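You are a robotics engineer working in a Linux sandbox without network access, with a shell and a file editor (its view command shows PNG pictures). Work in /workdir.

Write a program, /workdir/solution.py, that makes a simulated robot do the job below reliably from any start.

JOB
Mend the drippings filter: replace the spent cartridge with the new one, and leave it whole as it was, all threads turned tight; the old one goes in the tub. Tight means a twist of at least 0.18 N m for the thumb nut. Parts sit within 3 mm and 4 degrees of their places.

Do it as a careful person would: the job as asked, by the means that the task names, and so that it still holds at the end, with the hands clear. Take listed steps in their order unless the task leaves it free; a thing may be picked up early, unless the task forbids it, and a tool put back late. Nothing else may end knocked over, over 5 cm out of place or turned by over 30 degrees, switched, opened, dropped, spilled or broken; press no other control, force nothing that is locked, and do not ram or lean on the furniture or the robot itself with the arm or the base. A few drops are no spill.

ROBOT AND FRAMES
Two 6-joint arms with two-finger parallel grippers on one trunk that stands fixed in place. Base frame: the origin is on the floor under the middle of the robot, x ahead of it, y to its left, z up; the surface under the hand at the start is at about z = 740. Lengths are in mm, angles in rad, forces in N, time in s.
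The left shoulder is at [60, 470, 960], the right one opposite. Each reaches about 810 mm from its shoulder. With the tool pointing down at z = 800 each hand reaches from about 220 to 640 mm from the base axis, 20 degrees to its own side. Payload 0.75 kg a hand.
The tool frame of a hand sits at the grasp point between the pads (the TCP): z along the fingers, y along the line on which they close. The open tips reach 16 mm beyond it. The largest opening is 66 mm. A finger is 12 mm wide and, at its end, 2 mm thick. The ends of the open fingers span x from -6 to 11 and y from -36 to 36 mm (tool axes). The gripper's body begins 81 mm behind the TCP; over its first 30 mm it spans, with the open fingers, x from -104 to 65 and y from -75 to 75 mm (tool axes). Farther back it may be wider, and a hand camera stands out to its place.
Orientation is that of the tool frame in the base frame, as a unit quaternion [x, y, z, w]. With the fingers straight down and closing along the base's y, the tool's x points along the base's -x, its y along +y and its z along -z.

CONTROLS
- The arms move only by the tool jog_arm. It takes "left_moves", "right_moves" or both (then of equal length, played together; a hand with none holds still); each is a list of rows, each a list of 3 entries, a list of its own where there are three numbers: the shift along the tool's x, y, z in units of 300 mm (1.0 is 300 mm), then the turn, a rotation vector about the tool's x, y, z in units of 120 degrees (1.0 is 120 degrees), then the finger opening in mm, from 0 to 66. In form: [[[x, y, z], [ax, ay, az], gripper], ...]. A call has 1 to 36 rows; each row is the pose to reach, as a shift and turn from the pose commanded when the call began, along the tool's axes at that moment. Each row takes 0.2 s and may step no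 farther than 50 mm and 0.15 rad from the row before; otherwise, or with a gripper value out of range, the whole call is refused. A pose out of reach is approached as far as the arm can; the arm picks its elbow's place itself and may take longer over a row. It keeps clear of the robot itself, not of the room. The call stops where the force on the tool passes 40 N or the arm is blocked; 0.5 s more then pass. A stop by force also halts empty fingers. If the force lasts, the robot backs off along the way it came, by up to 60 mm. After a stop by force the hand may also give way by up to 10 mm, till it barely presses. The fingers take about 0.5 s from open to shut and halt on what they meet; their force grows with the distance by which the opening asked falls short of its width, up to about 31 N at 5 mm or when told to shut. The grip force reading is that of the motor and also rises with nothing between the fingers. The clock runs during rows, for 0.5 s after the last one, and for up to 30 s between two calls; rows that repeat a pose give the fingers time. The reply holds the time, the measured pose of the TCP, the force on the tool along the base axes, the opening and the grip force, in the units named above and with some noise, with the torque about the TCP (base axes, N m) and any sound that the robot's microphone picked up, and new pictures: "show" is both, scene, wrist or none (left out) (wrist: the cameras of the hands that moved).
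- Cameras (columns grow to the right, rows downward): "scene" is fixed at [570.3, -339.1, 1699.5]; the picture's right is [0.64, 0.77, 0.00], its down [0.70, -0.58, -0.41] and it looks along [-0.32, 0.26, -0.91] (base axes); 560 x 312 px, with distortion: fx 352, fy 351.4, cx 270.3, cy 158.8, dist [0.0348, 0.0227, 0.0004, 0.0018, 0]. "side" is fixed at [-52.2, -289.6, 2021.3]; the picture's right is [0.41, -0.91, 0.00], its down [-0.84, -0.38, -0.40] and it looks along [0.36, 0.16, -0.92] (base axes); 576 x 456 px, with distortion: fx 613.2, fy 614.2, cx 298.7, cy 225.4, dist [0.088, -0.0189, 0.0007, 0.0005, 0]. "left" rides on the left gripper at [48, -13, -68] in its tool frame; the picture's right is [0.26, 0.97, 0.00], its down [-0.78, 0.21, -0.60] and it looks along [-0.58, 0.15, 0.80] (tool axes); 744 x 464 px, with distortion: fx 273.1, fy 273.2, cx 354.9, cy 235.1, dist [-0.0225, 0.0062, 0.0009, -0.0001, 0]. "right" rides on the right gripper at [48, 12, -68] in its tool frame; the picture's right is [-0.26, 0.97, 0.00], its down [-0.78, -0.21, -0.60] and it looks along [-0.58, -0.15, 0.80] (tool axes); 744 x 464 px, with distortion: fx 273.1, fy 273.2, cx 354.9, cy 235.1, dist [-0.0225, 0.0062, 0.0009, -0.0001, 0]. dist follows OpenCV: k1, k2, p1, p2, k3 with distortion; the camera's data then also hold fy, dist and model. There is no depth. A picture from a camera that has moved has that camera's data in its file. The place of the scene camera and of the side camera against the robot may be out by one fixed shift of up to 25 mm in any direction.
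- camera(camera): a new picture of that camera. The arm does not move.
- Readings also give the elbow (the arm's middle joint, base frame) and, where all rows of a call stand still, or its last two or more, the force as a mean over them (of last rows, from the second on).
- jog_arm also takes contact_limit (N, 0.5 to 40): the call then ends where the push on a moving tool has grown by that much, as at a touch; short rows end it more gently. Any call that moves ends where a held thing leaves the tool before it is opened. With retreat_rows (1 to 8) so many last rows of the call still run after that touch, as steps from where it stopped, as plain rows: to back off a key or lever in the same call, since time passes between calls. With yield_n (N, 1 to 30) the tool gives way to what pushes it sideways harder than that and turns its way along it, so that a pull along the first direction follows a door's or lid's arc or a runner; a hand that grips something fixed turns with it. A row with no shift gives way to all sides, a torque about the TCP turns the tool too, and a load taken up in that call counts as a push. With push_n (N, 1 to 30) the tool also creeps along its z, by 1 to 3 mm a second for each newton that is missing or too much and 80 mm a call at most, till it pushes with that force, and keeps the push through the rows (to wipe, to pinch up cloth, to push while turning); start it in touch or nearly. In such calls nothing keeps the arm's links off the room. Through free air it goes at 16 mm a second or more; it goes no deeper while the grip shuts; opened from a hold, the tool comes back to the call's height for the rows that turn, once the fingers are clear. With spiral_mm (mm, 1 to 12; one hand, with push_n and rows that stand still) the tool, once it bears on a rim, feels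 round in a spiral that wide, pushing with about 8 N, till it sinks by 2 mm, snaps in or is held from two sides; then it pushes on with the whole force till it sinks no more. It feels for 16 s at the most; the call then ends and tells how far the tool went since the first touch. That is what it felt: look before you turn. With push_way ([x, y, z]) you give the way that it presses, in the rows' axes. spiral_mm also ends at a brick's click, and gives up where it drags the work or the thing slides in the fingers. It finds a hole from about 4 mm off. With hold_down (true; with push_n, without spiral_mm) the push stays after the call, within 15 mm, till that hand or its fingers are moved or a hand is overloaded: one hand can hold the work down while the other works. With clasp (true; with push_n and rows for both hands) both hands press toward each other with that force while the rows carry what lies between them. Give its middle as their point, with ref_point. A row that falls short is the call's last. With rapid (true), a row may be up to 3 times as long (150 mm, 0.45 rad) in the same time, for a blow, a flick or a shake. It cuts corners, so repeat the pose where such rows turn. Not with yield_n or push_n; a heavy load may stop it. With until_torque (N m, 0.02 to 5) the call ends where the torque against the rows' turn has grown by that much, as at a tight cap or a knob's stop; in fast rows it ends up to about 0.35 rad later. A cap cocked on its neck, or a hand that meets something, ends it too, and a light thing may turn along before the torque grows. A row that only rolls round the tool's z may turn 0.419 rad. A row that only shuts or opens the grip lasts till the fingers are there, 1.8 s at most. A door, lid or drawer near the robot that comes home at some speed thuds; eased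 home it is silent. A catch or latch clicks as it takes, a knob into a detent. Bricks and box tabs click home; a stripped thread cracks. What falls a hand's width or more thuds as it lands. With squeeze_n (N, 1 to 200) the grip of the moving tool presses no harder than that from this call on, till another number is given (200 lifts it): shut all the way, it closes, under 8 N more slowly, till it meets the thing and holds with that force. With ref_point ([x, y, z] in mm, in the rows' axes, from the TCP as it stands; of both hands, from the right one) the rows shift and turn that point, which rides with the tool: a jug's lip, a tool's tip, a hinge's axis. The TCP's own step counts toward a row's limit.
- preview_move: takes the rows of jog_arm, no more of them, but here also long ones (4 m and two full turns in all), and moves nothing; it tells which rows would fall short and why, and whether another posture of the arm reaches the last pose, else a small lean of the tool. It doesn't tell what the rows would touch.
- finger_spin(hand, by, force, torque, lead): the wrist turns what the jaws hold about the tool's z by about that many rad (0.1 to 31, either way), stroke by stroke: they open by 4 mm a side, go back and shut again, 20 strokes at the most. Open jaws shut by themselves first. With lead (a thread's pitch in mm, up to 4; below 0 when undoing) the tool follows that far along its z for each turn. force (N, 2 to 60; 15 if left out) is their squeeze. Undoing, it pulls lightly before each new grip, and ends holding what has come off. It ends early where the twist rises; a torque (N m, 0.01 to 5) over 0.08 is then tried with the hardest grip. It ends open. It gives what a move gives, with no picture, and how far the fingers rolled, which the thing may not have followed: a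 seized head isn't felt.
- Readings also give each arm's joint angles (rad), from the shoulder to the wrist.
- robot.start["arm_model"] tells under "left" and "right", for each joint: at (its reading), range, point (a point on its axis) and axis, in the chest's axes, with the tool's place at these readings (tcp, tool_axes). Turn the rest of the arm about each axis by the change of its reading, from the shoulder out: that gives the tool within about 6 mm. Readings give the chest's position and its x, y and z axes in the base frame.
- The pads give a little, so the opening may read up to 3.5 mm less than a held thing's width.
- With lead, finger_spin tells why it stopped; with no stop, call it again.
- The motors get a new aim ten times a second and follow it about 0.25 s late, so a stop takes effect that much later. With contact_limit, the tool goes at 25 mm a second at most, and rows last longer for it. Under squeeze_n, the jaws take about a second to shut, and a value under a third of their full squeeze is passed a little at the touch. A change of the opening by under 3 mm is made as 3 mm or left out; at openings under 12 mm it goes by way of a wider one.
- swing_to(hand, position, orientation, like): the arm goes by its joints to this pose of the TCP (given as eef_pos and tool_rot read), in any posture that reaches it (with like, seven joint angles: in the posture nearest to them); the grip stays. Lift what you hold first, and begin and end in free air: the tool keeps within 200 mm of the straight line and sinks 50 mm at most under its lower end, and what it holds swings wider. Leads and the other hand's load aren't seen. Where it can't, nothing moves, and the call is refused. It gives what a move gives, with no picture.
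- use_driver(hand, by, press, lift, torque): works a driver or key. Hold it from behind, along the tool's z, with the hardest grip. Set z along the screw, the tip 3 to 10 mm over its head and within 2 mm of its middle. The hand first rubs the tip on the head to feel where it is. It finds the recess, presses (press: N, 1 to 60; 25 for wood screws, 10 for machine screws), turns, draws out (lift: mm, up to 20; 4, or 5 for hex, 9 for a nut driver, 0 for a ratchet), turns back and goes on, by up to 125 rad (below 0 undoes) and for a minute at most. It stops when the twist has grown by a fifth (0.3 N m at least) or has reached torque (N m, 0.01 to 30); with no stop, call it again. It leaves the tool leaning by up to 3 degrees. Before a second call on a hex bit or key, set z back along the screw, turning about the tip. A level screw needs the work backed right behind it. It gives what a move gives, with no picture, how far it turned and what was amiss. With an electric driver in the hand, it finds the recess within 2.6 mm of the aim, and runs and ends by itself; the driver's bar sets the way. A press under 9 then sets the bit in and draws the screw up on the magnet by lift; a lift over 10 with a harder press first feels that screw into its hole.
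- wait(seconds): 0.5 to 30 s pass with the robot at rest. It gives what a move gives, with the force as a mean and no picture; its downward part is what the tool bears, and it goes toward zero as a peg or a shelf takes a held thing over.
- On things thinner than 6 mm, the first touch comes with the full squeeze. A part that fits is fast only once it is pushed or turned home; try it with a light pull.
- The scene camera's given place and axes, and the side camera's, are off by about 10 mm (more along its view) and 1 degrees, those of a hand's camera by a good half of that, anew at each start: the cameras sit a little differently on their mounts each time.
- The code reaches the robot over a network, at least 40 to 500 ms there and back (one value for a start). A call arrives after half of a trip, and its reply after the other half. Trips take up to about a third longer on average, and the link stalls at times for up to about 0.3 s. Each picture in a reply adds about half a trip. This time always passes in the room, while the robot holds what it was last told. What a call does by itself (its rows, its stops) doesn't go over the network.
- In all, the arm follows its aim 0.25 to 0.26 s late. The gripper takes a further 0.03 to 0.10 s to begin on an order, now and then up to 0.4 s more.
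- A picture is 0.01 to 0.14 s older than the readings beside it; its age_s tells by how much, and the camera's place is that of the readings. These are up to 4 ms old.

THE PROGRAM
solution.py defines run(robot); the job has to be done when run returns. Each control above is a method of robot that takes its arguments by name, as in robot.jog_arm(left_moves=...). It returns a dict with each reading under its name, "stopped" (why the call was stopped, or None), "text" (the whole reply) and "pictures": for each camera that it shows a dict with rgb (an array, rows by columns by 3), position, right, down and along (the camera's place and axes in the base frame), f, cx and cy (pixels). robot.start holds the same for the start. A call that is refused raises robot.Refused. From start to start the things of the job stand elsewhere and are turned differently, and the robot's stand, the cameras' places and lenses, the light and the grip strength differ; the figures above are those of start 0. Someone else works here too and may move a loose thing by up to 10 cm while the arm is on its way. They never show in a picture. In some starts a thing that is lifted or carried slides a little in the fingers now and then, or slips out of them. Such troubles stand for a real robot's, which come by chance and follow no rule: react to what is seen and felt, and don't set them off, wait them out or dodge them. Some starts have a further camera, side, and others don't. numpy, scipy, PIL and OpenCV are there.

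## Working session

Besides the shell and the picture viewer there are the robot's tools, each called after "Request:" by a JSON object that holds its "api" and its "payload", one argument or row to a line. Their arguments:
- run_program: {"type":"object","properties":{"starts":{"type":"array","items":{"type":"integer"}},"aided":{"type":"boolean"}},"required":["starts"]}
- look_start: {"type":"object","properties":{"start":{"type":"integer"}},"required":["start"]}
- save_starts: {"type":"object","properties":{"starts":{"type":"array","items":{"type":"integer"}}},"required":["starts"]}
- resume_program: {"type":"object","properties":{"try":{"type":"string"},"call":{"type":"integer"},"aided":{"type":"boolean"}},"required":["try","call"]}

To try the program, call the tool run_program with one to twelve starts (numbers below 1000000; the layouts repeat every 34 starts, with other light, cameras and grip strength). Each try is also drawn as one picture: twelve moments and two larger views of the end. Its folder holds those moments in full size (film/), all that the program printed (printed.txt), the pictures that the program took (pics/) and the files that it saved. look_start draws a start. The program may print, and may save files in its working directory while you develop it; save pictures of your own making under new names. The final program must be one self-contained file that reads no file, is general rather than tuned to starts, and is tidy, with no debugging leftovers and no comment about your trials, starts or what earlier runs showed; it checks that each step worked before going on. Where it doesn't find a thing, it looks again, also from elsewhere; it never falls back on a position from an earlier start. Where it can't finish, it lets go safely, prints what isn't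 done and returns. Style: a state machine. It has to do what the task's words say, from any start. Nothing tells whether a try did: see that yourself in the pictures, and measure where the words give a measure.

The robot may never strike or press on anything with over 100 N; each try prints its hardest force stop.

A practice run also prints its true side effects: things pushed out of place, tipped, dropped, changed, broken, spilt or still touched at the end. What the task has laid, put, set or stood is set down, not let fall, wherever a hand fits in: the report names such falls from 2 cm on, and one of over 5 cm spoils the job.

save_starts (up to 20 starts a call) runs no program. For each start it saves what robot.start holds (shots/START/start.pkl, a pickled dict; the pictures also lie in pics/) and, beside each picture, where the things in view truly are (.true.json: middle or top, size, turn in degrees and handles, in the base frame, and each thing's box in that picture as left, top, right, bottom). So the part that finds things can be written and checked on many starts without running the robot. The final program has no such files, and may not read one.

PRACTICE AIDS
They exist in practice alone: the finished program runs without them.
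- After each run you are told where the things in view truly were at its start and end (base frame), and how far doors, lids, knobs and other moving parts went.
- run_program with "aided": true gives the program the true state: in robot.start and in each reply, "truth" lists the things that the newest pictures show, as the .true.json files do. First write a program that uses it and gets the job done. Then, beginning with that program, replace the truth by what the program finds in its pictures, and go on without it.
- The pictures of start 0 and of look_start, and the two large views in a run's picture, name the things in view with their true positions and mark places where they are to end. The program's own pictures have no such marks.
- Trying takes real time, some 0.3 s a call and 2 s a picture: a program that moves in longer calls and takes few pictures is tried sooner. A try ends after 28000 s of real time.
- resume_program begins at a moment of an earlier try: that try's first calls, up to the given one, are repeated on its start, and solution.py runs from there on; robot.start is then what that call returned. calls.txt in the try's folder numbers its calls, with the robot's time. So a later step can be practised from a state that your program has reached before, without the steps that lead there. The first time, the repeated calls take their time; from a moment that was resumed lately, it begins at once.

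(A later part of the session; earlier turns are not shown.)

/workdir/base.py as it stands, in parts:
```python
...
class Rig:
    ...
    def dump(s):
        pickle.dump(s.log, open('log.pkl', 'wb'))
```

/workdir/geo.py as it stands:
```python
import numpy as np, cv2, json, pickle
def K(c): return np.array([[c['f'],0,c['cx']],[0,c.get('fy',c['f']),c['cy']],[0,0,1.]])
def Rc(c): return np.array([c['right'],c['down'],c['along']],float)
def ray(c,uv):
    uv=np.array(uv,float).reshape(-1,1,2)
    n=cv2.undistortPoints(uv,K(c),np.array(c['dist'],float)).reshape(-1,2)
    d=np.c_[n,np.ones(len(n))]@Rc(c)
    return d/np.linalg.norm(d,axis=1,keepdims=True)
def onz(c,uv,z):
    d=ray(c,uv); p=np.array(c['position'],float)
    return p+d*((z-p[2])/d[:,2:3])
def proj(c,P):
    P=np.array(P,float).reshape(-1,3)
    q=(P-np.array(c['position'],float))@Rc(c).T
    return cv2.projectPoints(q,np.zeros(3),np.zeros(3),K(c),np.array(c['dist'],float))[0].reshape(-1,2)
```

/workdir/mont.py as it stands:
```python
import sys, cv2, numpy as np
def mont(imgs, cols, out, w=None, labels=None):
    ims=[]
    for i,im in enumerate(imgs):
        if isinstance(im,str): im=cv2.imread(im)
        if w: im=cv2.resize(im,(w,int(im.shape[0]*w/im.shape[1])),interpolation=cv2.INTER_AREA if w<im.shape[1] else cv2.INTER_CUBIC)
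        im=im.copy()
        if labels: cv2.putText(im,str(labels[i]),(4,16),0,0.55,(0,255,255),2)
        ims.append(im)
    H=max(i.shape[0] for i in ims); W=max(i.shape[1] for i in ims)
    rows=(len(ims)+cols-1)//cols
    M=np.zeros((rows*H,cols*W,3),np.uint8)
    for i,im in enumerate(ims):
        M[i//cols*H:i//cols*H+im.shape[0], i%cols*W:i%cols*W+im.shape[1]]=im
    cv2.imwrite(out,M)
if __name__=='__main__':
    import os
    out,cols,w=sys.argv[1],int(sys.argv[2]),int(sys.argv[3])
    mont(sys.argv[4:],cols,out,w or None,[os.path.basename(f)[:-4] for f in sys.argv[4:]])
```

Request:
{"api": "run_program", "payload": {
  "starts": [0,7,12,5,16,20],
  "aided": true
}}

```text
start 0: the program ran to its end; ended at 31 s after 24 calls; force stops 0; side effects: none; picture: runs/005_start0/film.png
truly, at the start (base frame, mm): drippings crock middle [397.0, 43.0, 816.0], turned -112.0 degrees; new cartridge middle [396.0, -121.0, 757.0], turned -10.0 degrees; hopper sleeve middle [397.0, 43.0, 875.0], turned -112.0 degrees; strainer basket middle [397.0, 43.0, 918.0], turned -112.0 degrees; filter lid middle [397.0, 43.0, 945.0], turned -112.0 degrees; scrap top [355.0, -305.0, 744.0], turned -113.0 degrees; tub middle [355.0, -305.0, 760.0], turned -113.0 degrees
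truly, at the end (base frame, mm): drippings crock middle [397.0, 43.0, 816.0], turned -112.0 degrees; new cartridge middle [396.0, -121.0, 757.0], turned -10.0 degrees; hopper sleeve middle [397.0, 43.0, 875.0], turned -112.0 degrees; strainer basket middle [397.0, 43.0, 918.0], turned -112.0 degrees; filter lid middle [397.0, 43.0, 945.0], turned -112.0 degrees; scrap top [355.0, -305.0, 744.0], turned -113.0 degrees; tub middle [355.0, -305.0, 760.0], turned -113.0 degrees; kit label middle [347.0, 650.0, 815.0], turned -90.0 degrees; label feeder middle [373.0, 650.0, 777.0], turned -90.0 degrees
 0.9 0.1] F [7.4, -4.9, 4.3] T [0.17, 0.21, 0.05] gap 65.9 0.1 q [0.518, -0.251, 0.0, 1.808, 0.009, 1.6, 0.518] 
4 left t 6.8 cmd [330. 330. 860.] err [ 1.7 -3.3  5.8] rot [-0.8 -0.8  0.3] F [0.5, -0.8, 4.8] T [0.1, 0.32, 0.08] gap 65.9 0.1 q [0.468, 0.145, 0.0, 2.093, 0.033, 1.061, 0.103] 
5 left t 8.6 cmd [330. 330. 860.] err [ 1.3 -3.1  5.2] rot [-0.7 -0.7  0.1] F [-1.4, 0.1, 4.3] T [0.05, 0.18, 0.04] gap 65.9 0.0 q [0.468, 0.145, 0.0, 2.093, 0.031, 1.061, 0.099] 
7 left t 10.8 cmd [330. 330. 860.] err [ 1.1 -2.6  4.6] rot [-0.7 -0.4 -0.1] F [-2.0, -0.2, 3.0] T [-0.03, 0.06, 0.03] gap 44.1 0.1 q [0.466, 0.147, 0.0, 2.094, 0.031, 1.061, 0.098] 
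9 left t 13.1 cmd [330. 330. 860.] err [ 1.2 -2.3  4.2] rot [-0.7 -0.6 -0.1] F [0.4, -1.6, 3.4] T [0.19, 0.27, -0.03] gap 22.1 0.1 q [0.466, 0.148, 0.0, 2.094, 0.031, 1.059, 0.096] 
11 left t 15.3 cmd [330. 330. 860.] err [ 0.9 -2.3  4. ] rot [-0.7 -0.5 -0.2] F [-0.4, -0.6, 3.3] T [0.13, 0.12, 0.04] gap 0.0 23.4 q [0.464, 0.148, 0.0, 2.096, 0.031, 1.059, 0.094] 
13 left t 17.6 cmd [ 300.  330. 1073.] err [-0.9  0.7 -9.4] rot [ 0.   1.  -0.1] F [1.6, -0.9, -5.3] T [-0.19, -0.23, 0.0] gap 65.9 0.1 q [0.522, -0.262, 0.0, 1.838, 0.009, 1.581, 0.518] 
14 right t 18.5 cmd [ 300. -330. 1073.] err [ 2.7 -1.8 -3.4] rot [ 0.1  0.6 -0.2] F [5.0, 2.5, 1.3] T [-0.11, 0.1, -0.04] gap 65.9 0.0 q [0.513, -0.257, 0.0, 1.815, 0.007, 1.593, 0.515] 
15 right t 20.4 cmd [ 330. -330.  860.] err [1.7 2.9 5.6] rot [ 0.8 -0.5 -0.1] F [1.4, 1.4, 4.5] T [-0.19, 0.19, 0.07] gap 65.9 0.1 q [0.466, 0.145, 0.0, 2.091, 0.033, 1.065, 0.096] 
16 right t 22.1 cmd [ 330. -330.  860.] err [1.7 2.3 4.1] rot [ 0.8 -0.4  0.1] F [0.1, 1.0, 5.6] T [-0.16, 0.25, 0.03] gap 65.9 0.1 q [0.463, 0.148, 0.0, 2.093, 0.033, 1.059, 0.094] 
18 right t 24.4 cmd [ 330. -330.  860.] err [1.5 2.4 3.4] rot [ 0.9 -0.5 -0.1] F [1.7, 0.7, 3.1] T [-0.2, 0.2, 0.04] gap 44.1 0.0 q [0.463, 0.15, 0.0, 2.094, 0.035, 1.056, 0.093] 
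20 right t 26.6 cmd [ 330. -330.  860.] err [1.2 2.3 2.9] rot [ 0.9 -0.4 -0.1] F [-4.3, -0.9, 2.0] T [0.14, -0.23, -0.04] gap 22.1 0.0 q [0.463, 0.152, 0.0, 2.096, 0.035, 1.056, 0.093] 
22 right t 28.9 cmd [ 330. -330.  860.] err [1.4 2.  2.6] rot [ 0.9 -0.3  0.1] F [-0.5, 0.7, 2.1] T [-0.09, 0.07, 0.04] gap 0.0 24.1 q [0.463, 0.152, 0.0, 2.096, 0.035, 1.056, 0.091] 
24 right t 31.1 cmd [ 300. -330. 1073.] err [ 0.2  0.8 -4.8] rot [ 0.1  1.3 -0.1] F [1.5, -0.6, -5.1] T [0.18, -0.17, 0.03] gap 65.9 0.1 q [0.522, -0.255, 0.0, 1.817, 0.012, 1.599, 0.522]

start 7: the program ran to its end; ended at 31 s after 24 calls; force stops 0; side effects: none; picture: runs/005_start7/film.png
truly, at the start (base frame, mm): drippings crock middle [385.0, 102.0, 816.0], turned -77.0 degrees; new cartridge middle [499.0, -94.0, 757.0], turned -65.0 degrees; hopper sleeve middle [385.0, 102.0, 875.0], turned -77.0 degrees; strainer basket middle [385.0, 102.0, 918.0], turned -77.0 degrees; filter lid middle [385.0, 102.0, 945.0], turned -77.0 degrees; scrap top [340.0, -158.0, 744.0], turned 133.0 degrees; tub middle [340.0, -158.0, 760.0], turned 133.0 degrees
truly, at the end (base frame, mm): drippings crock middle [385.0, 102.0, 816.0], turned -77.0 degrees; new cartridge middle [499.0, -94.0, 757.0], turned -65.0 degrees; hopper sleeve middle [385.0, 102.0, 875.0], turned -77.0 degrees; strainer basket middle [385.0, 102.0, 918.0], turned -77.0 degrees; filter lid middle [385.0, 102.0, 945.0], turned -77.0 degrees; scrap top [340.0, -158.0, 744.0], turned 133.0 degrees; tub middle [340.0, -158.0, 760.0], turned 133.0 degrees; kit label middle [347.0, 650.0, 815.0], turned -90.0 degrees; label feeder middle [373.0, 650.0, 777.0], turned -90.0 degrees
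1.2] rot [0.2 0.6 0.2] F [6.1, -5.9, 3.7] T [0.14, 0.14, 0.02] gap 66.0 0.0 q [0.529, -0.255, 0.0, 1.805, 0.002, 1.604, 0.531] 
4 left t 6.4 cmd [330. 330. 860.] err [ 0.9 -3.8  8.4] rot [-0.7 -0.5  0.1] F [2.5, -2.4, 4.8] T [0.12, 0.31, 0.07] gap 66.0 0.1 q [0.469, 0.141, 0.0, 2.086, 0.033, 1.077, 0.103] 
5 left t 8.1 cmd [330. 330. 860.] err [ 1.1 -3.5  6.8] rot [-0.7 -0.5  0.1] F [0.8, -1.0, 5.0] T [0.12, 0.32, 0.04] gap 66.0 0.1 q [0.469, 0.145, 0.0, 2.087, 0.031, 1.072, 0.103] 
7 left t 10.3 cmd [330. 330. 860.] err [ 0.3 -3.4  5.2] rot [-0.6 -0.1  0. ] F [-2.8, 1.2, 2.2] T [-0.02, -0.02, 0.01] gap 44.1 0.0 q [0.469, 0.148, 0.0, 2.089, 0.031, 1.072, 0.103] 
9 left t 12.6 cmd [330. 330. 860.] err [ 0.3 -2.9  4.4] rot [-0.6 -0.2  0. ] F [2.4, -1.5, 2.5] T [0.13, 0.17, 0.0] gap 21.9 0.0 q [0.468, 0.15, 0.0, 2.093, 0.031, 1.066, 0.101] 
11 left t 14.8 cmd [330. 330. 860.] err [ 0.2 -2.8  4. ] rot [-0.7 -0.3  0. ] F [2.2, -1.3, 4.3] T [0.19, 0.27, -0.03] gap 0.0 25.5 q [0.468, 0.15, 0.0, 2.093, 0.033, 1.065, 0.101] 
13 left t 17.0 cmd [ 300.  330. 1073.] err [-0.8  0.2 -8.4] rot [-0.1  1.1  0. ] F [0.0, 1.1, -6.1] T [-0.2, -0.23, -0.01] gap 65.7 0.0 q [0.522, -0.26, 0.0, 1.834, 0.012, 1.583, 0.522] 
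14 right t 18.0 cmd [ 300. -330. 1073.] err [-0.2 -0.7 -1.1] rot [ 0.3  0.5 -0.3] F [4.7, 1.1, 1.0] T [-0.1, 0.13, 0.0] gap 66.0 0.0 q [0.52, -0.267, 0.0, 1.817, 0.009, 1.597, 0.525] 
15 right t 19.9 cmd [ 330. -330.  860.] err [1.  3.6 6.5] rot [ 0.8 -0.3  0.1] F [1.4, 2.4, 4.5] T [-0.16, 0.26, 0.03] gap 66.0 0.0 q [0.468, 0.147, 0.0, 2.087, 0.035, 1.072, 0.099] 
16 right t 21.6 cmd [ 330. -330.  860.] err [1.  3.6 5.3] rot [ 0.8 -0.3  0.1] F [1.0, 1.3, 4.2] T [-0.16, 0.27, 0.0] gap 66.0 0.0 q [0.468, 0.15, 0.0, 2.087, 0.035, 1.07, 0.098] 
18 right t 23.8 cmd [ 330. -330.  860.] err [0.9 3.8 4.8] rot [ 0.8 -0.3  0.1] F [0.8, 1.3, 3.9] T [-0.1, 0.33, -0.06] gap 44.1 0.0 q [0.468, 0.15, 0.0, 2.091, 0.035, 1.065, 0.098] 
20 right t 26.0 cmd [ 330. -330.  860.] err [0.8 3.7 4.3] rot [ 0.8 -0.3  0.1] F [1.9, 1.5, 3.4] T [-0.08, 0.32, -0.07] gap 21.9 0.0 q [0.468, 0.15, 0.0, 2.091, 0.035, 1.063, 0.098] 
22 right t 28.3 cmd [ 330. -330.  860.] err [0.8 3.5 3.7] rot [ 0.8 -0.3  0.1] F [1.9, 0.9, 3.6] T [-0.08, 0.31, 0.0] gap 0.0 25.6 q [0.468, 0.15, 0.0, 2.093, 0.035, 1.059, 0.098] 
24 right t 30.5 cmd [ 300. -330. 1073.] err [-0.8  0.1 -5.8] rot [ 0.3  1.  -0.2] F [0.2, -0.4, -5.9] T [0.27, -0.21, 0.02] gap 66.0 0.0 q [0.52, -0.264, 0.0, 1.829, 0.014, 1.588, 0.522]

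start 12: the program ran to its end; ended at 39 s after 24 calls; force stops 0; side effects: none; picture: runs/005_start12/film.png
truly, at the start (base frame, mm): drippings crock middle [398.0, 119.0, 816.0], turned -155.0 degrees; new cartridge middle [421.0, -105.0, 757.0], turned 80.0 degrees; hopper sleeve middle [398.0, 119.0, 875.0], turned -155.0 degrees; strainer basket middle [398.0, 119.0, 918.0], turned -155.0 degrees; filter lid middle [398.0, 119.0, 945.0], turned -155.0 degrees; scrap top [280.0, -168.0, 744.0], turned -103.0 degrees; tub middle [280.0, -168.0, 760.0], turned -103.0 degrees
truly, at the end (base frame, mm): drippings crock middle [398.0, 119.0, 816.0], turned -155.0 degrees; new cartridge middle [421.0, -105.0, 757.0], turned 80.0 degrees; hopper sleeve middle [398.0, 119.0, 875.0], turned -155.0 degrees; strainer basket middle [398.0, 119.0, 918.0], turned -155.0 degrees; filter lid middle [398.0, 119.0, 945.0], turned -155.0 degrees; scrap top [280.0, -168.0, 744.0], turned -103.0 degrees; tub middle [280.0, -168.0, 760.0], turned -103.0 degrees; kit label middle [347.0, 650.0, 815.0], turned -90.0 degrees; label feeder middle [373.0, 650.0, 777.0], turned -90.0 degrees
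6.4, -4.9, 3.9] T [0.15, 0.21, 0.01] gap 66.1 0.1 q [0.518, -0.255, 0.0, 1.812, 0.007, 1.597, 0.518] 
4 left t 7.9 cmd [330. 330. 860.] err [ 1.  -1.8  9.3] rot [-0.8 -0.5  0.1] F [0.0, -0.2, 3.5] T [0.1, 0.28, 0.08] gap 66.1 0.1 q [0.464, 0.136, 0.0, 2.091, 0.031, 1.073, 0.096] 
5 left t 10.0 cmd [330. 330. 860.] err [ 0.7 -1.6  6.9] rot [-0.7 -0.3 -0.1] F [-1.7, 0.2, 4.3] T [0.09, 0.24, 0.01] gap 66.1 0.0 q [0.464, 0.141, 0.0, 2.093, 0.031, 1.072, 0.096] 
7 left t 13.0 cmd [330. 330. 860.] err [ 0.6 -1.6  6.4] rot [-0.7 -0.3 -0.1] F [1.6, -1.0, 3.7] T [0.11, 0.32, 0.0] gap 44.1 0.0 q [0.464, 0.143, 0.0, 2.093, 0.031, 1.068, 0.096] 
9 left t 16.0 cmd [330. 330. 860.] err [ 0.3 -1.5  5.9] rot [-0.7 -0.3 -0.1] F [2.5, -1.7, 3.4] T [0.12, 0.31, 0.03] gap 22.0 0.0 q [0.464, 0.143, 0.0, 2.094, 0.031, 1.066, 0.096] 
11 left t 18.8 cmd [330. 330. 860.] err [ 0.1 -1.3  5.6] rot [-0.7 -0.3  0. ] F [-0.9, 0.4, 2.2] T [-0.02, 0.08, 0.07] gap 0.0 25.9 q [0.464, 0.143, 0.0, 2.096, 0.031, 1.066, 0.096] 
13 left t 21.8 cmd [ 300.  330. 1073.] err [ 1.9  0.6 -9. ] rot [ 0.   1.3 -0.2] F [1.4, -0.3, -5.6] T [-0.22, -0.22, 0.0] gap 66.1 0.0 q [0.515, -0.251, 0.0, 1.827, 0.01, 1.585, 0.511] 
14 right t 23.0 cmd [ 300. -330. 1073.] err [ 1.7  0.9 -0.6] rot [ 0.2  0.6 -0.2] F [3.7, 2.5, 0.1] T [-0.03, -0.05, -0.05] gap 66.1 0.1 q [0.524, -0.257, 0.0, 1.805, 0.009, 1.602, 0.525] 
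15 right t 25.2 cmd [ 330. -330.  860.] err [-0.1  2.8  8. ] rot [ 0.9 -0.5 -0.3] F [1.2, 1.2, 4.1] T [-0.08, 0.18, -0.03] gap 66.1 0.1 q [0.466, 0.136, 0.0, 2.096, 0.035, 1.068, 0.101] 
16 right t 27.1 cmd [ 330. -330.  860.] err [-0.4  2.6  6.3] rot [ 0.9 -0.5 -0.2] F [1.4, 1.5, 5.1] T [-0.11, 0.26, -0.02] gap 66.1 0.0 q [0.466, 0.14, 0.0, 2.098, 0.035, 1.065, 0.099] 
18 right t 30.0 cmd [ 330. -330.  860.] err [-0.8  2.3  5.4] rot [ 0.9 -0.3 -0.2] F [-3.5, -1.2, 1.8] T [0.11, -0.23, -0.06] gap 44.1 0.0 q [0.466, 0.141, 0.0, 2.098, 0.035, 1.065, 0.099] 
20 right t 33.0 cmd [ 330. -330.  860.] err [-0.4  1.   5.1] rot [ 1.  -0.2 -0.2] F [0.1, -0.7, 2.3] T [-0.15, 0.17, 0.02] gap 22.0 0.1 q [0.461, 0.141, 0.0, 2.1, 0.038, 1.065, 0.093] 
22 right t 35.9 cmd [ 330. -330.  860.] err [-0.2  0.8  4.6] rot [ 1.1 -0.4 -0.2] F [2.2, 0.7, 2.5] T [-0.02, 0.15, 0.04] gap 0.0 25.4 q [0.461, 0.143, 0.0, 2.101, 0.038, 1.058, 0.093] 
24 right t 38.9 cmd [ 300. -330. 1073.] err [ 0.4 -0.9 -7.9] rot [0.  1.1 0.1] F [1.5, -0.3, -4.8] T [0.18, -0.18, 0.03] gap 66.1 0.1 q [0.518, -0.257, 0.0, 1.829, 0.01, 1.588, 0.515]

start 5: the program ran to its end; ended at 30 s after 24 calls; force stops 0; side effects: none; picture: runs/005_start5/film.png
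truly, at the start (base frame, mm): drippings crock middle [305.0, -70.0, 816.0], turned -81.0 degrees; new cartridge middle [498.0, 73.0, 757.0], turned 81.0 degrees; hopper sleeve middle [305.0, -70.0, 875.0], turned -81.0 degrees; strainer basket middle [305.0, -70.0, 918.0], turned -81.0 degrees; filter lid middle [305.0, -70.0, 945.0], turned -81.0 degrees; scrap top [398.0, -280.0, 744.0], turned -114.0 degrees; tub middle [398.0, -280.0, 760.0], turned -114.0 degrees
truly, at the end (base frame, mm): drippings crock middle [305.0, -70.0, 816.0], turned -81.0 degrees; new cartridge middle [498.0, 73.0, 757.0], turned 81.0 degrees; hopper sleeve middle [305.0, -70.0, 875.0], turned -81.0 degrees; strainer basket middle [305.0, -70.0, 918.0], turned -81.0 degrees; filter lid middle [305.0, -70.0, 945.0], turned -81.0 degrees; scrap top [398.0, -280.0, 744.0], turned -114.0 degrees; tub middle [398.0, -280.0, 760.0], turned -114.0 degrees; kit label middle [347.0, 650.0, 815.0], turned -90.0 degrees; label feeder middle [373.0, 650.0, 777.0], turned -90.0 degrees
3, -5.1, 4.0] T [0.17, 0.18, 0.04] gap 66.0 0.0 q [0.52, -0.262, 0.0, 1.826, 0.005, 1.587, 0.52] 
4 left t 6.3 cmd [330. 330. 860.] err [ 0.9 -1.6  6.8] rot [-1.1 -0.6  0.1] F [-0.5, -0.7, 4.1] T [0.17, 0.2, -0.05] gap 66.0 0.1 q [0.461, 0.14, 0.0, 2.096, 0.037, 1.065, 0.091] 
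5 left t 8.0 cmd [330. 330. 860.] err [ 0.7 -1.6  5.1] rot [-1.  -0.4 -0. ] F [-0.8, -0.5, 4.4] T [0.2, 0.17, -0.03] gap 66.0 0.1 q [0.461, 0.143, 0.0, 2.096, 0.037, 1.061, 0.089] 
7 left t 10.1 cmd [330. 330. 860.] err [ 0.2 -1.4  3.6] rot [-0.8 -0.1 -0. ] F [-2.8, 0.8, 1.3] T [-0.13, -0.21, 0.06] gap 43.9 0.0 q [0.461, 0.148, 0.0, 2.096, 0.037, 1.061, 0.089] 
9 left t 12.2 cmd [330. 330. 860.] err [ 0.2 -1.   3.4] rot [-0.9 -0.1 -0.2] F [1.8, -1.5, 2.7] T [0.13, 0.03, -0.01] gap 22.0 0.0 q [0.459, 0.148, 0.0, 2.098, 0.037, 1.061, 0.086] 
11 left t 14.4 cmd [330. 330. 860.] err [ 0.3 -0.5  3. ] rot [-0.8 -0.2 -0.1] F [1.0, 0.5, 2.5] T [0.08, 0.32, 0.07] gap 0.0 25.5 q [0.461, 0.15, 0.0, 2.098, 0.033, 1.061, 0.089] 
13 left t 16.5 cmd [ 300.  330. 1073.] err [-1.  -0.6 -7.1] rot [-0.2  0.9  0. ] F [0.4, 0.2, -5.6] T [-0.2, -0.19, -0.01] gap 66.0 0.0 q [0.524, -0.262, 0.0, 1.831, 0.01, 1.587, 0.524] 
14 right t 17.4 cmd [ 300. -330. 1073.] err [ 1.2  0.4 -4.7] rot [-0.3  0.5 -0.2] F [4.9, 3.4, 1.2] T [-0.07, 0.14, -0.04] gap 66.0 0.0 q [0.527, -0.257, 0.0, 1.819, 0.002, 1.592, 0.531] 
15 right t 19.2 cmd [ 330. -330.  860.] err [-1.1  1.3  5.3] rot [ 0.5 -0.8 -0. ] F [0.7, 0.7, 4.7] T [-0.22, 0.25, 0.06] gap 66.0 0.1 q [0.469, 0.136, 0.0, 2.105, 0.026, 1.056, 0.105] 
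16 right t 20.9 cmd [ 330. -330.  860.] err [-0.9  1.2  3.2] rot [ 0.6 -0.7 -0.2] F [-0.1, 1.3, 4.2] T [-0.18, 0.28, 0.04] gap 66.0 0.1 q [0.468, 0.141, 0.0, 2.107, 0.026, 1.051, 0.105] 
18 right t 23.1 cmd [ 330. -330.  860.] err [-1.7  1.2  2.4] rot [ 0.5 -0.7 -0.1] F [-0.8, 0.1, 2.8] T [-0.01, 0.06, 0.0] gap 43.9 0.0 q [0.468, 0.143, 0.0, 2.107, 0.028, 1.051, 0.105] 
20 right t 25.2 cmd [ 330. -330.  860.] err [-1.8  1.2  2.1] rot [ 0.6 -0.7 -0.2] F [2.2, 0.3, 4.0] T [-0.24, 0.27, 0.03] gap 22.0 0.0 q [0.468, 0.145, 0.0, 2.108, 0.028, 1.049, 0.105] 
22 right t 27.3 cmd [ 330. -330.  860.] err [-1.5  0.8  1.9] rot [ 0.5 -0.6 -0.2] F [1.9, 1.7, 2.5] T [-0.17, 0.16, 0.02] gap 0.0 26.2 q [0.466, 0.145, 0.0, 2.108, 0.028, 1.049, 0.103] 
24 right t 29.4 cmd [ 300. -330. 1073.] err [  1.4   0.3 -11.9] rot [-0.2  0.9  0.2] F [0.2, -0.7, -6.8] T [0.2, -0.21, 0.03] gap 66.0 0.1 q [0.522, -0.253, 0.0, 1.84, 0.005, 1.573, 0.518]

start 16: the program ran to its end; ended at 28 s after 24 calls; force stops 0; side effects: none; picture: runs/005_start16/film.png
truly, at the start (base frame, mm): drippings crock middle [314.0, 123.0, 816.0], turned -58.0 degrees; new cartridge middle [316.0, -87.0, 757.0], turned 113.0 degrees; hopper sleeve middle [314.0, 123.0, 875.0], turned -58.0 degrees; strainer basket middle [314.0, 123.0, 918.0], turned -58.0 degrees; filter lid middle [314.0, 123.0, 945.0], turned -58.0 degrees; scrap top [446.0, -333.0, 744.0], turned -86.0 degrees; tub middle [446.0, -333.0, 760.0], turned -86.0 degrees
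truly, at the end (base frame, mm): drippings crock middle [314.0, 123.0, 816.0], turned -58.0 degrees; new cartridge middle [316.0, -87.0, 757.0], turned 113.0 degrees; hopper sleeve middle [314.0, 123.0, 875.0], turned -58.0 degrees; strainer basket middle [314.0, 123.0, 918.0], turned -58.0 degrees; filter lid middle [314.0, 123.0, 945.0], turned -58.0 degrees; scrap top [446.0, -333.0, 744.0], turned -86.0 degrees; tub middle [446.0, -333.0, 760.0], turned -86.0 degrees; kit label middle [347.0, 650.0, 815.0], turned -90.0 degrees; label feeder middle [373.0, 650.0, 777.0], turned -90.0 degrees
2 0.9 0.1] F [7.4, -5.2, 5.3] T [0.22, 0.2, 0.05] gap 66.0 0.0 q [0.524, -0.251, 0.0, 1.815, 0.005, 1.595, 0.525] 
4 left t 6.5 cmd [330. 330. 860.] err [ 4.6 -1.1  8.5] rot [-0.9 -0.4  0.1] F [-0.2, -0.8, 3.6] T [0.15, 0.27, 0.05] gap 66.0 0.0 q [0.456, 0.147, 0.0, 2.079, 0.033, 1.077, 0.089] 
5 left t 8.1 cmd [330. 330. 860.] err [ 4.6 -0.8  7. ] rot [-0.9 -0.3  0.1] F [0.5, 0.0, 5.1] T [0.13, 0.29, 0.0] gap 66.0 0.1 q [0.456, 0.15, 0.0, 2.08, 0.033, 1.073, 0.087] 
7 left t 10.0 cmd [330. 330. 860.] err [ 4.4 -0.7  5.6] rot [-0.8 -0.2  0.2] F [-2.4, 0.7, 2.3] T [-0.04, -0.11, 0.01] gap 44.0 0.1 q [0.456, 0.154, 0.0, 2.08, 0.033, 1.073, 0.087] 
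9 left t 12.0 cmd [330. 330. 860.] err [ 4.7 -1.   5. ] rot [-0.9 -0.3  0.1] F [3.7, -1.6, 3.6] T [0.1, 0.31, 0.01] gap 22.0 0.1 q [0.456, 0.155, 0.0, 2.082, 0.033, 1.068, 0.087] 
11 left t 14.0 cmd [330. 330. 860.] err [ 4.  -0.7  5. ] rot [-0.7 -0.1  0.2] F [-3.9, 2.6, 1.0] T [-0.14, -0.28, 0.02] gap 0.0 25.8 q [0.456, 0.155, 0.0, 2.082, 0.033, 1.072, 0.087] 
13 left t 16.2 cmd [ 300.  330. 1073.] err [-2.7 -1.2 -9. ] rot [ 0.1  1.4 -0.2] F [1.1, -1.1, -7.1] T [-0.21, -0.27, -0.07] gap 65.8 0.1 q [0.529, -0.262, 0.0, 1.838, 0.01, 1.587, 0.525] 
14 right t 17.0 cmd [ 300. -330. 1073.] err [ 2.7 -1.1 -2.1] rot [ 0.1  0.7 -0.1] F [4.2, 2.8, 0.8] T [-0.02, 0.0, -0.01] gap 66.0 0.0 q [0.513, -0.257, 0.0, 1.808, 0.009, 1.599, 0.515] 
15 right t 18.8 cmd [ 330. -330.  860.] err [5.5 5.3 6.5] rot [ 1.1 -0.7  0. ] F [1.6, 1.2, 3.6] T [-0.09, 0.3, -0.08] gap 66.0 0.1 q [0.464, 0.155, 0.0, 2.073, 0.035, 1.068, 0.094] 
16 right t 20.4 cmd [ 330. -330.  860.] err [6.  5.3 4.4] rot [ 1.1 -0.6  0. ] F [1.6, 2.3, 5.0] T [-0.12, 0.26, -0.03] gap 66.0 0.1 q [0.464, 0.161, 0.0, 2.075, 0.035, 1.063, 0.093] 
18 right t 22.4 cmd [ 330. -330.  860.] err [5.6 4.9 4. ] rot [ 0.9 -0.5  0.1] F [-1.4, 1.1, 3.5] T [0.0, 0.02, -0.06] gap 44.0 0.0 q [0.464, 0.161, 0.0, 2.077, 0.035, 1.063, 0.093] 
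20 right t 24.4 cmd [ 330. -330.  860.] err [5.7 4.7 3.6] rot [ 0.9 -0.6  0. ] F [1.5, 1.9, 2.7] T [-0.06, 0.28, -0.04] gap 22.0 0.0 q [0.463, 0.162, 0.0, 2.077, 0.035, 1.061, 0.093] 
22 right t 26.3 cmd [ 330. -330.  860.] err [5.4 4.2 2.8] rot [ 0.9 -0.4 -0.1] F [-3.2, -2.3, 1.6] T [0.11, -0.23, -0.07] gap 0.0 25.6 q [0.463, 0.164, 0.0, 2.077, 0.035, 1.061, 0.093] 
24 right t 28.3 cmd [ 300. -330. 1073.] err [ 1.  -3.9 -9.9] rot [0.2 1.4 0.1] F [0.1, -0.9, -7.4] T [0.21, -0.19, 0.02] gap 66.0 0.0 q [0.503, -0.258, 0.0, 1.838, 0.016, 1.583, 0.499]

start 20: the program ran to its end; ended at 27 s after 24 calls; force stops 0; side effects: none; picture: runs/005_start20/film.png
truly, at the start (base frame, mm): drippings crock middle [327.0, 57.0, 816.0], turned -67.0 degrees; new cartridge middle [474.0, 4.0, 757.0], turned -163.0 degrees; hopper sleeve middle [327.0, 57.0, 875.0], turned -67.0 degrees; strainer basket middle [327.0, 57.0, 918.0], turned -67.0 degrees; filter lid middle [327.0, 57.0, 945.0], turned -67.0 degrees; scrap top [351.0, -240.0, 744.0], turned -98.0 degrees; tub middle [351.0, -240.0, 760.0], turned -98.0 degrees
truly, at the end (base frame, mm): drippings crock middle [327.0, 57.0, 816.0], turned -67.0 degrees; new cartridge middle [474.0, 4.0, 757.0], turned -163.0 degrees; hopper sleeve middle [327.0, 57.0, 875.0], turned -67.0 degrees; strainer basket middle [327.0, 57.0, 918.0], turned -67.0 degrees; filter lid middle [327.0, 57.0, 945.0], turned -67.0 degrees; scrap top [351.0, -240.0, 744.0], turned -98.0 degrees; tub middle [351.0, -240.0, 760.0], turned -98.0 degrees; label feeder middle [373.0, 650.0, 777.0], turned -90.0 degrees
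.7 0. ] F [7.3, -4.7, 3.4] T [0.07, -0.09, 0.01] gap 66.0 0.1 q [0.525, -0.258, 0.0, 1.815, 0.007, 1.595, 0.524] 
4 left t 6.3 cmd [330. 330. 860.] err [ 2.3 -2.9  7.7] rot [-1.  -0.9 -0. ] F [1.6, -2.2, 4.5] T [0.07, 0.19, 0.04] gap 66.0 0.0 q [0.464, 0.14, 0.0, 2.089, 0.033, 1.066, 0.094] 
5 left t 7.8 cmd [330. 330. 860.] err [ 1.7 -2.8  6.2] rot [-1.  -0.7 -0. ] F [1.0, -1.5, 4.1] T [0.09, 0.23, 0.02] gap 66.0 0.0 q [0.464, 0.143, 0.0, 2.091, 0.033, 1.063, 0.094] 
7 left t 9.7 cmd [330. 330. 860.] err [ 1.7 -2.5  5.2] rot [-0.8 -0.5 -0. ] F [-1.7, 0.1, 2.5] T [-0.04, -0.02, 0.06] gap 44.0 0.1 q [0.464, 0.145, 0.0, 2.093, 0.033, 1.063, 0.094] 
9 left t 11.5 cmd [330. 330. 860.] err [ 1.3 -2.   5. ] rot [-0.8 -0.3  0.1] F [-4.5, 1.1, 1.1] T [-0.12, -0.2, 0.08] gap 22.0 0.0 q [0.464, 0.148, 0.0, 2.093, 0.033, 1.065, 0.094] 
11 left t 13.4 cmd [330. 330. 860.] err [ 1.4 -2.1  4.6] rot [-0.8 -0.4  0. ] F [2.4, -0.3, 2.9] T [0.11, 0.19, -0.01] gap 0.0 25.8 q [0.464, 0.148, 0.0, 2.093, 0.033, 1.063, 0.094] 
13 left t 15.2 cmd [ 300.  330. 1073.] err [ 0.1  1.  -7.8] rot [-0.2  1.1  0.1] F [1.4, 0.7, -5.1] T [-0.16, -0.09, -0.02] gap 66.0 0.0 q [0.515, -0.26, 0.0, 1.833, 0.014, 1.585, 0.517] 
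14 right t 16.0 cmd [ 300. -330. 1073.] err [ 0.2 -0.8 -2.2] rot [ 0.3  0.7 -0.2] F [4.1, 3.6, 0.9] T [-0.07, -0.03, -0.01] gap 66.0 0.1 q [0.518, -0.264, 0.0, 1.817, 0.01, 1.597, 0.52] 
15 right t 17.8 cmd [ 330. -330.  860.] err [1.7 3.3 7.7] rot [ 0.8 -0.5 -0.1] F [0.8, 1.9, 4.0] T [-0.18, 0.16, 0.04] gap 66.0 0.0 q [0.468, 0.143, 0.0, 2.087, 0.033, 1.072, 0.099] 
16 right t 19.3 cmd [ 330. -330.  860.] err [1.8 3.3 6.4] rot [ 0.8 -0.4  0.1] F [0.4, 0.4, 5.2] T [-0.17, 0.18, 0.04] gap 66.0 0.0 q [0.466, 0.147, 0.0, 2.087, 0.033, 1.068, 0.098] 
18 right t 21.2 cmd [ 330. -330.  860.] err [1.  3.  5.3] rot [ 1.  -0.4  0. ] F [1.4, 1.0, 2.5] T [-0.1, 0.16, 0.02] gap 44.0 0.1 q [0.464, 0.147, 0.0, 2.093, 0.035, 1.065, 0.093] 
20 right t 23.0 cmd [ 330. -330.  860.] err [0.6 2.7 4.9] rot [ 0.9 -0.3  0.1] F [-3.5, -0.2, 2.2] T [0.13, -0.21, -0.04] gap 22.0 0.1 q [0.464, 0.148, 0.0, 2.093, 0.035, 1.065, 0.093] 
22 right t 25.3 cmd [ 330. -330.  860.] err [0.4 2.7 4.6] rot [ 1.  -0.2  0.3] F [-1.0, 0.5, 1.6] T [-0.08, -0.03, 0.05] gap 0.0 25.7 q [0.464, 0.148, 0.0, 2.093, 0.038, 1.065, 0.087] 
24 right t 27.1 cmd [ 300. -330. 1073.] err [ 1.  -0.4 -6.9] rot [0.2 1.1 0. ] F [0.2, -0.6, -5.1] T [0.17, -0.14, 0.02] gap 65.8 0.0 q [0.517, -0.257, 0.0, 1.826, 0.012, 1.588, 0.515]
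```

```bash
cd /workdir; python3 -c "
from mont import *
import glob
f=sorted(glob.glob('runs/005_start7/pics/*left.png'))[1:]
ims=[np.clip(255*(cv2.imread(x)/255.)**0.55,0,255).astype(np.uint8) for x in f]
mont(ims,2,'tmp/a.png',None,f)
"
```

```text
(no output)
```

View /workdir/tmp/a.png

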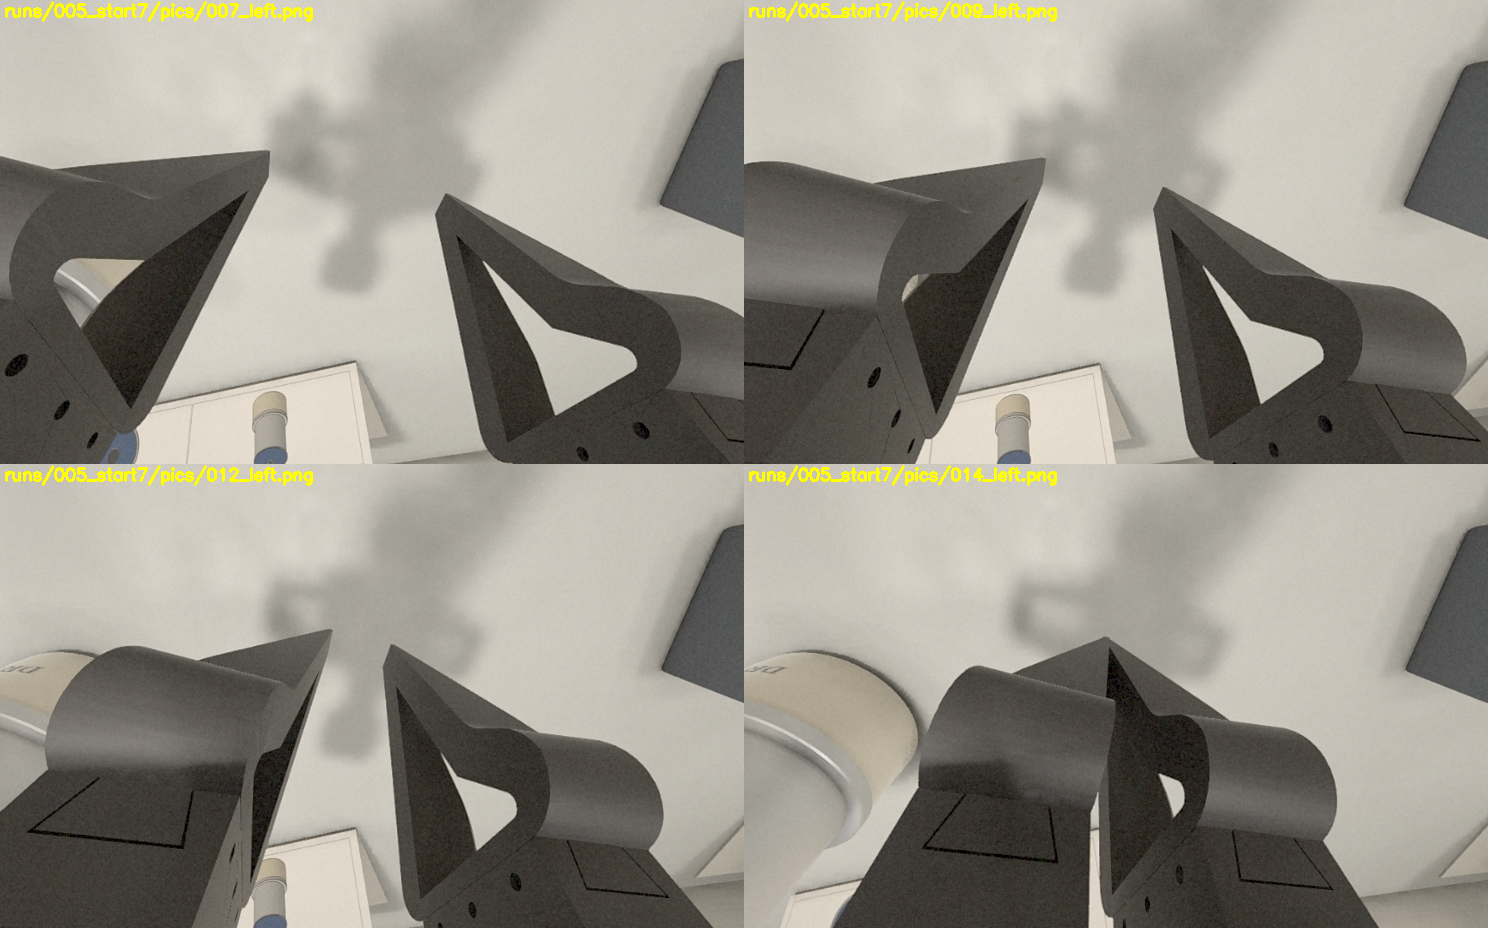

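```bash
cd /workdir; cat > fing.py <<'E'
import pickle, glob, numpy as np, cv2
from scipy.spatial.transform import Rotation as Rot
from scipy.optimize import least_squares
from geo import *
def nominal(h):
    s = 1 if h=='right' else -1
    R=np.array([[-s*0.2565,0.9665,0],[-0.7755,-s*0.2058,-0.597],[-0.577,-s*0.1531,0.8022]])
    u,_,v=np.linalg.svd(R); return np.array([47.7,s*12.5,-67.8]), u@v
def pr(c,q):
    x=q[...,0]/q[...,2]; y=q[...,1]/q[...,2]; r=x*x+y*y; k1,k2,p1,p2,k3=c['dist']
    f=1+r*(k1+r*(k2+r*k3))
    return np.stack([c['f']*(x*f+2*p1*x*y+p2*(r+2*x*x))+c['cx'], c['fy']*(y*f+p1*(r+2*y*y)+2*p2*x*y)+c['cy']],-1)
def cam(h,v):
    p,R=nominal(h); return p+v[:3], R@Rot.from_rotvec(np.radians(v[3:])).as_matrix().T
if __name__=='__main__':
    log=pickle.load(open('runs/005_start7/log.pkl','rb'))
    c=[r for t,r in log if t=='left'][0]['pictures']['left']
    obs={66:{-1:[(269,150),(268,177),(60,168),(150,410)],1:[(446,193),(436,214),(620,281),(483,435)]},
         44:{-1:[(301,158),(299,183),(135,182),(200,420)],1:[(419,187),(410,209),(585,288),(441,430)]}}
    def res(v):
        p,R=cam('left',v[:6]); out=[]
        P1=np.array([v[6],0,16]);P2=np.array([-v[6],0,16]);A=np.array([v[7],v[8],-20]);C=np.array([v[9],0,-40])
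        for g in obs:
            for s in (-1,1):
                T=lambda P:(np.array([P[0],s*(P[1]+g/2),P[2]])-p)@R.T
                o=obs[g][s]
                out+=list(pr(c,T(P1))-o[0])+list(pr(c,T(P2))-o[1])
                for a,b,u in ((P1,A,o[2]),(P2,C,o[3])):
                    n=np.cross(T(a),T(b)); n/=np.linalg.norm(n)
                    d=ray(dict(c,right=[1,0,0],down=[0,1,0],along=[0,0,1]),u)[0]
                    out.append(273*n@d)
        return np.r_[out,v[3:6]/0.5]
    s=least_squares(res,[0,0,0,0,0,0,5,12,12,-15]); print(np.round(s.x,2),np.round(s.fun,1))
E
python3 fing.py;  python3 -c "
import pickle
S=set()
for s in range(34):
    P=pickle.load(open(f'shots/{s}/start.pkl','rb'))['pictures']
    for k,c in P.items(): S.add((k,c['f'],c['fy'],c['cx'],c['cy'],tuple(map(float,c['dist'])),c['rgb'].shape))
for x in sorted(S): print(x)
" | head -20
```

```text
[-3.870e+00  3.350e+00 -8.960e+00  1.700e+00 -1.000e-02  1.130e+00
  4.960e+00  1.359e+01  1.035e+01 -1.304e+01] [ 0.4  0.3 -0.1 -0.9 -1.  -3.8  0.4  0.2 -0.3  0.9 -3.1  2.1 -0.2 -0.2
 -1.5 -0.1  1.1  5.5 -0.2 -0.6 -0.6 -0.3  2.8 -2.9  3.4 -0.   2.3]
('left', 273.1, 273.2, 354.9, 235.1, (-0.0225, 0.0062, 0.0009, -0.0001, 0.0), (464, 744, 3))
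('right', 273.1, 273.2, 354.9, 235.1, (-0.0225, 0.0062, 0.0009, -0.0001, 0.0), (464, 744, 3))
('scene', 194.0, 193.7, 270.3, 158.8, (0.0348, 0.0227, 0.0004, 0.0018, 0.0), (312, 560, 3))
('scene', 196.4, 196.1, 270.3, 158.8, (0.0348, 0.0227, 0.0004, 0.0018, 0.0), (312, 560, 3))
('scene', 217.7, 217.3, 270.3, 158.8, (0.0348, 0.0227, 0.0004, 0.0018, 0.0), (312, 560, 3))
('scene', 217.8, 217.5, 270.3, 158.8, (0.0348, 0.0227, 0.0004, 0.0018, 0.0), (312, 560, 3))
('scene', 238.2, 237.8, 270.3, 158.8, (0.0348, 0.0227, 0.0004, 0.0018, 0.0), (312, 560, 3))
('scene', 302.6, 302.2, 270.3, 158.8, (0.0348, 0.0227, 0.0004, 0.0018, 0.0), (312, 560, 3))
('scene', 307.5, 307.0, 270.3, 158.8, (0.0348, 0.0227, 0.0004, 0.0018, 0.0), (312, 560, 3))
('scene', 352.0, 351.4, 270.3, 158.8, (0.0348, 0.0227, 0.0004, 0.0018, 0.0), (312, 560, 3))
('scene', 357.3, 356.8, 270.3, 158.8, (0.0348, 0.0227, 0.0004, 0.0018, 0.0), (312, 560, 3))
('scene', 379.1, 378.6, 270.3, 158.8, (0.0348, 0.0227, 0.0004, 0.0018, 0.0), (312, 560, 3))
('scene', 379.9, 379.3, 270.3, 158.8, (0.0348, 0.0227, 0.0004, 0.0018, 0.0), (312, 560, 3))
('scene', 381.4, 380.8, 270.3, 158.8, (0.0348, 0.0227, 0.0004, 0.0018, 0.0), (312, 560, 3))
('scene', 382.0, 381.5, 270.3, 158.8, (0.0348, 0.0227, 0.0004, 0.0018, 0.0), (312, 560, 3))
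('scene', 418.0, 417.3, 270.3, 158.8, (0.0348, 0.0227, 0.0004, 0.0018, 0.0), (312, 560, 3))
('scene', 420.1, 419.4, 270.3, 158.8, (0.0348, 0.0227, 0.0004, 0.0018, 0.0), (312, 560, 3))
('scene', 420.8, 420.2, 270.3, 158.8, (0.0348, 0.0227, 0.0004, 0.0018, 0.0), (312, 560, 3))
('side', 382.7, 383.4, 298.7, 225.4, (0.088, -0.0189, 0.0007, 0.0005, 0.0), (456, 576, 3))
('side', 444.7, 445.4, 298.7, 225.4, (0.088, -0.0189, 0.0007, 0.0005, 0.0), (456, 576, 3))
```

```bash
cd /workdir; cat > fing2.py <<'E'
from fing import *
from scipy.ndimage import map_coordinates as mc
np.set_printoptions(suppress=True,linewidth=170,precision=2)
# lines: end points (x,y,z) for the +y finger, y from the pad's plane
def lines(m):
    return [((m[0],m[1],14),(m[2],m[3],-12)), ((3.5,m[4],m[5]),(-3.5,m[6],m[7])), ((m[8],m[9],12),(m[10],m[11],-20)), ((m[10],m[11],-20),(m[12],m[13],-45))]
m0=np.array([5.5,0.6,11.7,8,0,16,0,16,-5.5,0,-10.2,0,-13.7,0.])
NS=[20,6,20,12]
def pts(m,g,s):
    P=[];D=[]
    for (a,b),n in zip(lines(m),NS):
        a=np.array(a,float);b=np.array(b,float); t=np.linspace(0,1,n)[:,None]
        P.append(a+(b-a)*t); D.append(np.tile((b-a)/np.linalg.norm(b-a),(n,1)))
    P=np.vstack(P);D=np.vstack(D); P[:,1]+=g/2; P[:,1]*=s; D[:,1]*=s
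    return P,D
def project(c,h,v,m,g):
    p,R=cam(h,v); U=[];N=[]
    for s in (-1,1):
        P,D=pts(m,g,s); u=pr(c,(P-p)@R.T); t=pr(c,(P+0.1*D-p)@R.T)-u
        t/=np.linalg.norm(t,axis=1,keepdims=True); n=np.c_[-t[:,1],t[:,0]]*s
        n[:NS[0]]*=-1
        U.append(u);N.append(n)
    return np.vstack(U),np.vstack(N)
def search(L,u,n,w):
    t=np.arange(-w-2,w+2.01,0.5); S=u[:,None]+n[:,None]*t[None,:,None]
    pf=mc(L,[S[...,1],S[...,0]],order=1,mode='nearest'); gr=pf[:,2:]-pf[:,:-2]; t=t[1:-1]
    k=np.clip(gr.argmax(1),1,len(t)-2); i=np.arange(len(u)); a,b,c=gr[i,k-1],gr[i,k],gr[i,k+1]
    d=t[k]+0.5*np.clip(0.5*(a-c)/(a-2*b+c-1e-9),-1,1)
    ok=(b>8)&(u[:,0]>2)&(u[:,0]<741)&(u[:,1]<461)&(abs(d)<=w)
    return u+n*d[:,None],ok
views={}
for s in range(34):
    st=pickle.load(open(f'shots/{s}/start.pkl','rb'))
    for h in ('left','right'): views[s,h]=[(st['pictures'][h],st[h+'_finger_gap'])]
for s in (0,7,12,5,16,20):
    for t,r in pickle.load(open(f'runs/005_start{s}/log.pkl','rb')):
        if t in('left','right') and r[t+'_finger_gap']>40: views[s,t].append((r['pictures'][t],r[t+'_finger_gap']))
for k in views: views[k]=[(c,g,cv2.GaussianBlur(cv2.cvtColor(c['rgb'],cv2.COLOR_RGB2GRAY).astype(np.float32),(0,0),0.7)) for c,g in views[k]]
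def coarse(h,vs,m):
    best=(-1,None)
    c,g,L=vs[0]; Lb=np.log(cv2.GaussianBlur(L,(0,0),2)+15)
    for x in np.arange(-12,12.1,1.5):
      for z in np.arange(-12,12.1,2):
        for y in np.arange(-12,12.1,1.5):
            v=np.array([x,y,z,0,0,0]); u,n=project(c,h,v,m,g)
            a=np.clip(u+3*n,0,[743,463]).astype(int);b=np.clip(u-3*n,0,[743,463]).astype(int)
            sc=np.clip(Lb[a[:,1],a[:,0]]-Lb[b[:,1],b[:,0]],0,1).sum()
            if sc>best[0]: best=(sc,v)
    return best[1]
if __name__=='__main__':
    import os
    m=m0.copy()
    if os.path.exists('tmp/V.pkl'): V,m=pickle.load(open('tmp/V.pkl','rb'))
    else: V={k:coarse(k[1],vs,m) for k,vs in views.items()}
    keys=list(views); sig=np.array([4,4,4,.5,.5,.5])
    for it,w in enumerate((8,6,4,3,2,2,2)):
        H=np.zeros((14+6*len(keys),)*2); b=np.zeros(len(H)); allr=[]
        for j,k in enumerate(keys):
            idx=np.r_[0:14,14+6*j:20+6*j]
            for c,g,L in views[k]:
                u,n=project(c,k[1],V[k],m,g); e,ok=search(L,u,n,w)
                f=lambda x:((project(c,k[1],x[14:],x[:14],g)[0]-e)*n).sum(1)
                x=np.r_[m,V[k]]; r=f(x); J=np.array([(f(x+1e-3*d)-r)/1e-3 for d in np.eye(20)]).T
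                W=ok/(1+(r/(w/4))**2)/0.5**2
                H[np.ix_(idx,idx)]+=J.T@(J*W[:,None]); b[idx]+=J.T@(W*r); allr+=list(r[ok])
            ii=idx[14:]; H[ii,ii]+=1/sig**2; b[ii]+=V[k]/sig**2
        H[range(14),range(14)]+=1e-2
        d=-np.linalg.solve(H,b); m+=d[:14]
        for j,k in enumerate(keys): V[k]=V[k]+d[14+6*j:20+6*j]
        print(it,np.median(np.abs(allr)).round(3),np.percentile(np.abs(allr),90).round(2),len(allr),m)
    pickle.dump((V,m),open('tmp/V.pkl','wb'))
    for h in('left','right'):
        A=np.array([V[k] for k in keys if k[1]==h]); print(h,A.mean(0),A.std(0),np.abs(A).max(0))
    for s in (0,7,12): print(s,V[s,'left'],V[s,'right'])
E
python3 - <<'E'
import sys; sys.path.insert(0,'/workdir')
from fing2 import *
c,g,L=views[7,'left'][1]
u,n=project(c,'left',np.array([-3.9,3.3,-9,1.7,0,1.1]),m0,g)
print([(mc(L,[(u+4*n)[i:i+1,1],(u+4*n)[i:i+1,0]])-mc(L,[(u-4*n)[i:i+1,1],(u-4*n)[i:i+1,0]]))[0].round() for i in (5,22,35,50,63,80,95,110)])
E
```

```text
Traceback (most recent call last):
  File "<stdin>", line 2, in <module>
  File "/workdir/fing2.py", line 37, in <module>
    if t in('left','right') and r[t+'_finger_gap']>40: views[s,t].append((r['pictures'][t],r[t+'_finger_gap']))
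                                ~^^^^^^^^^^^^^^^^^
KeyError: 'left_finger_gap'
```

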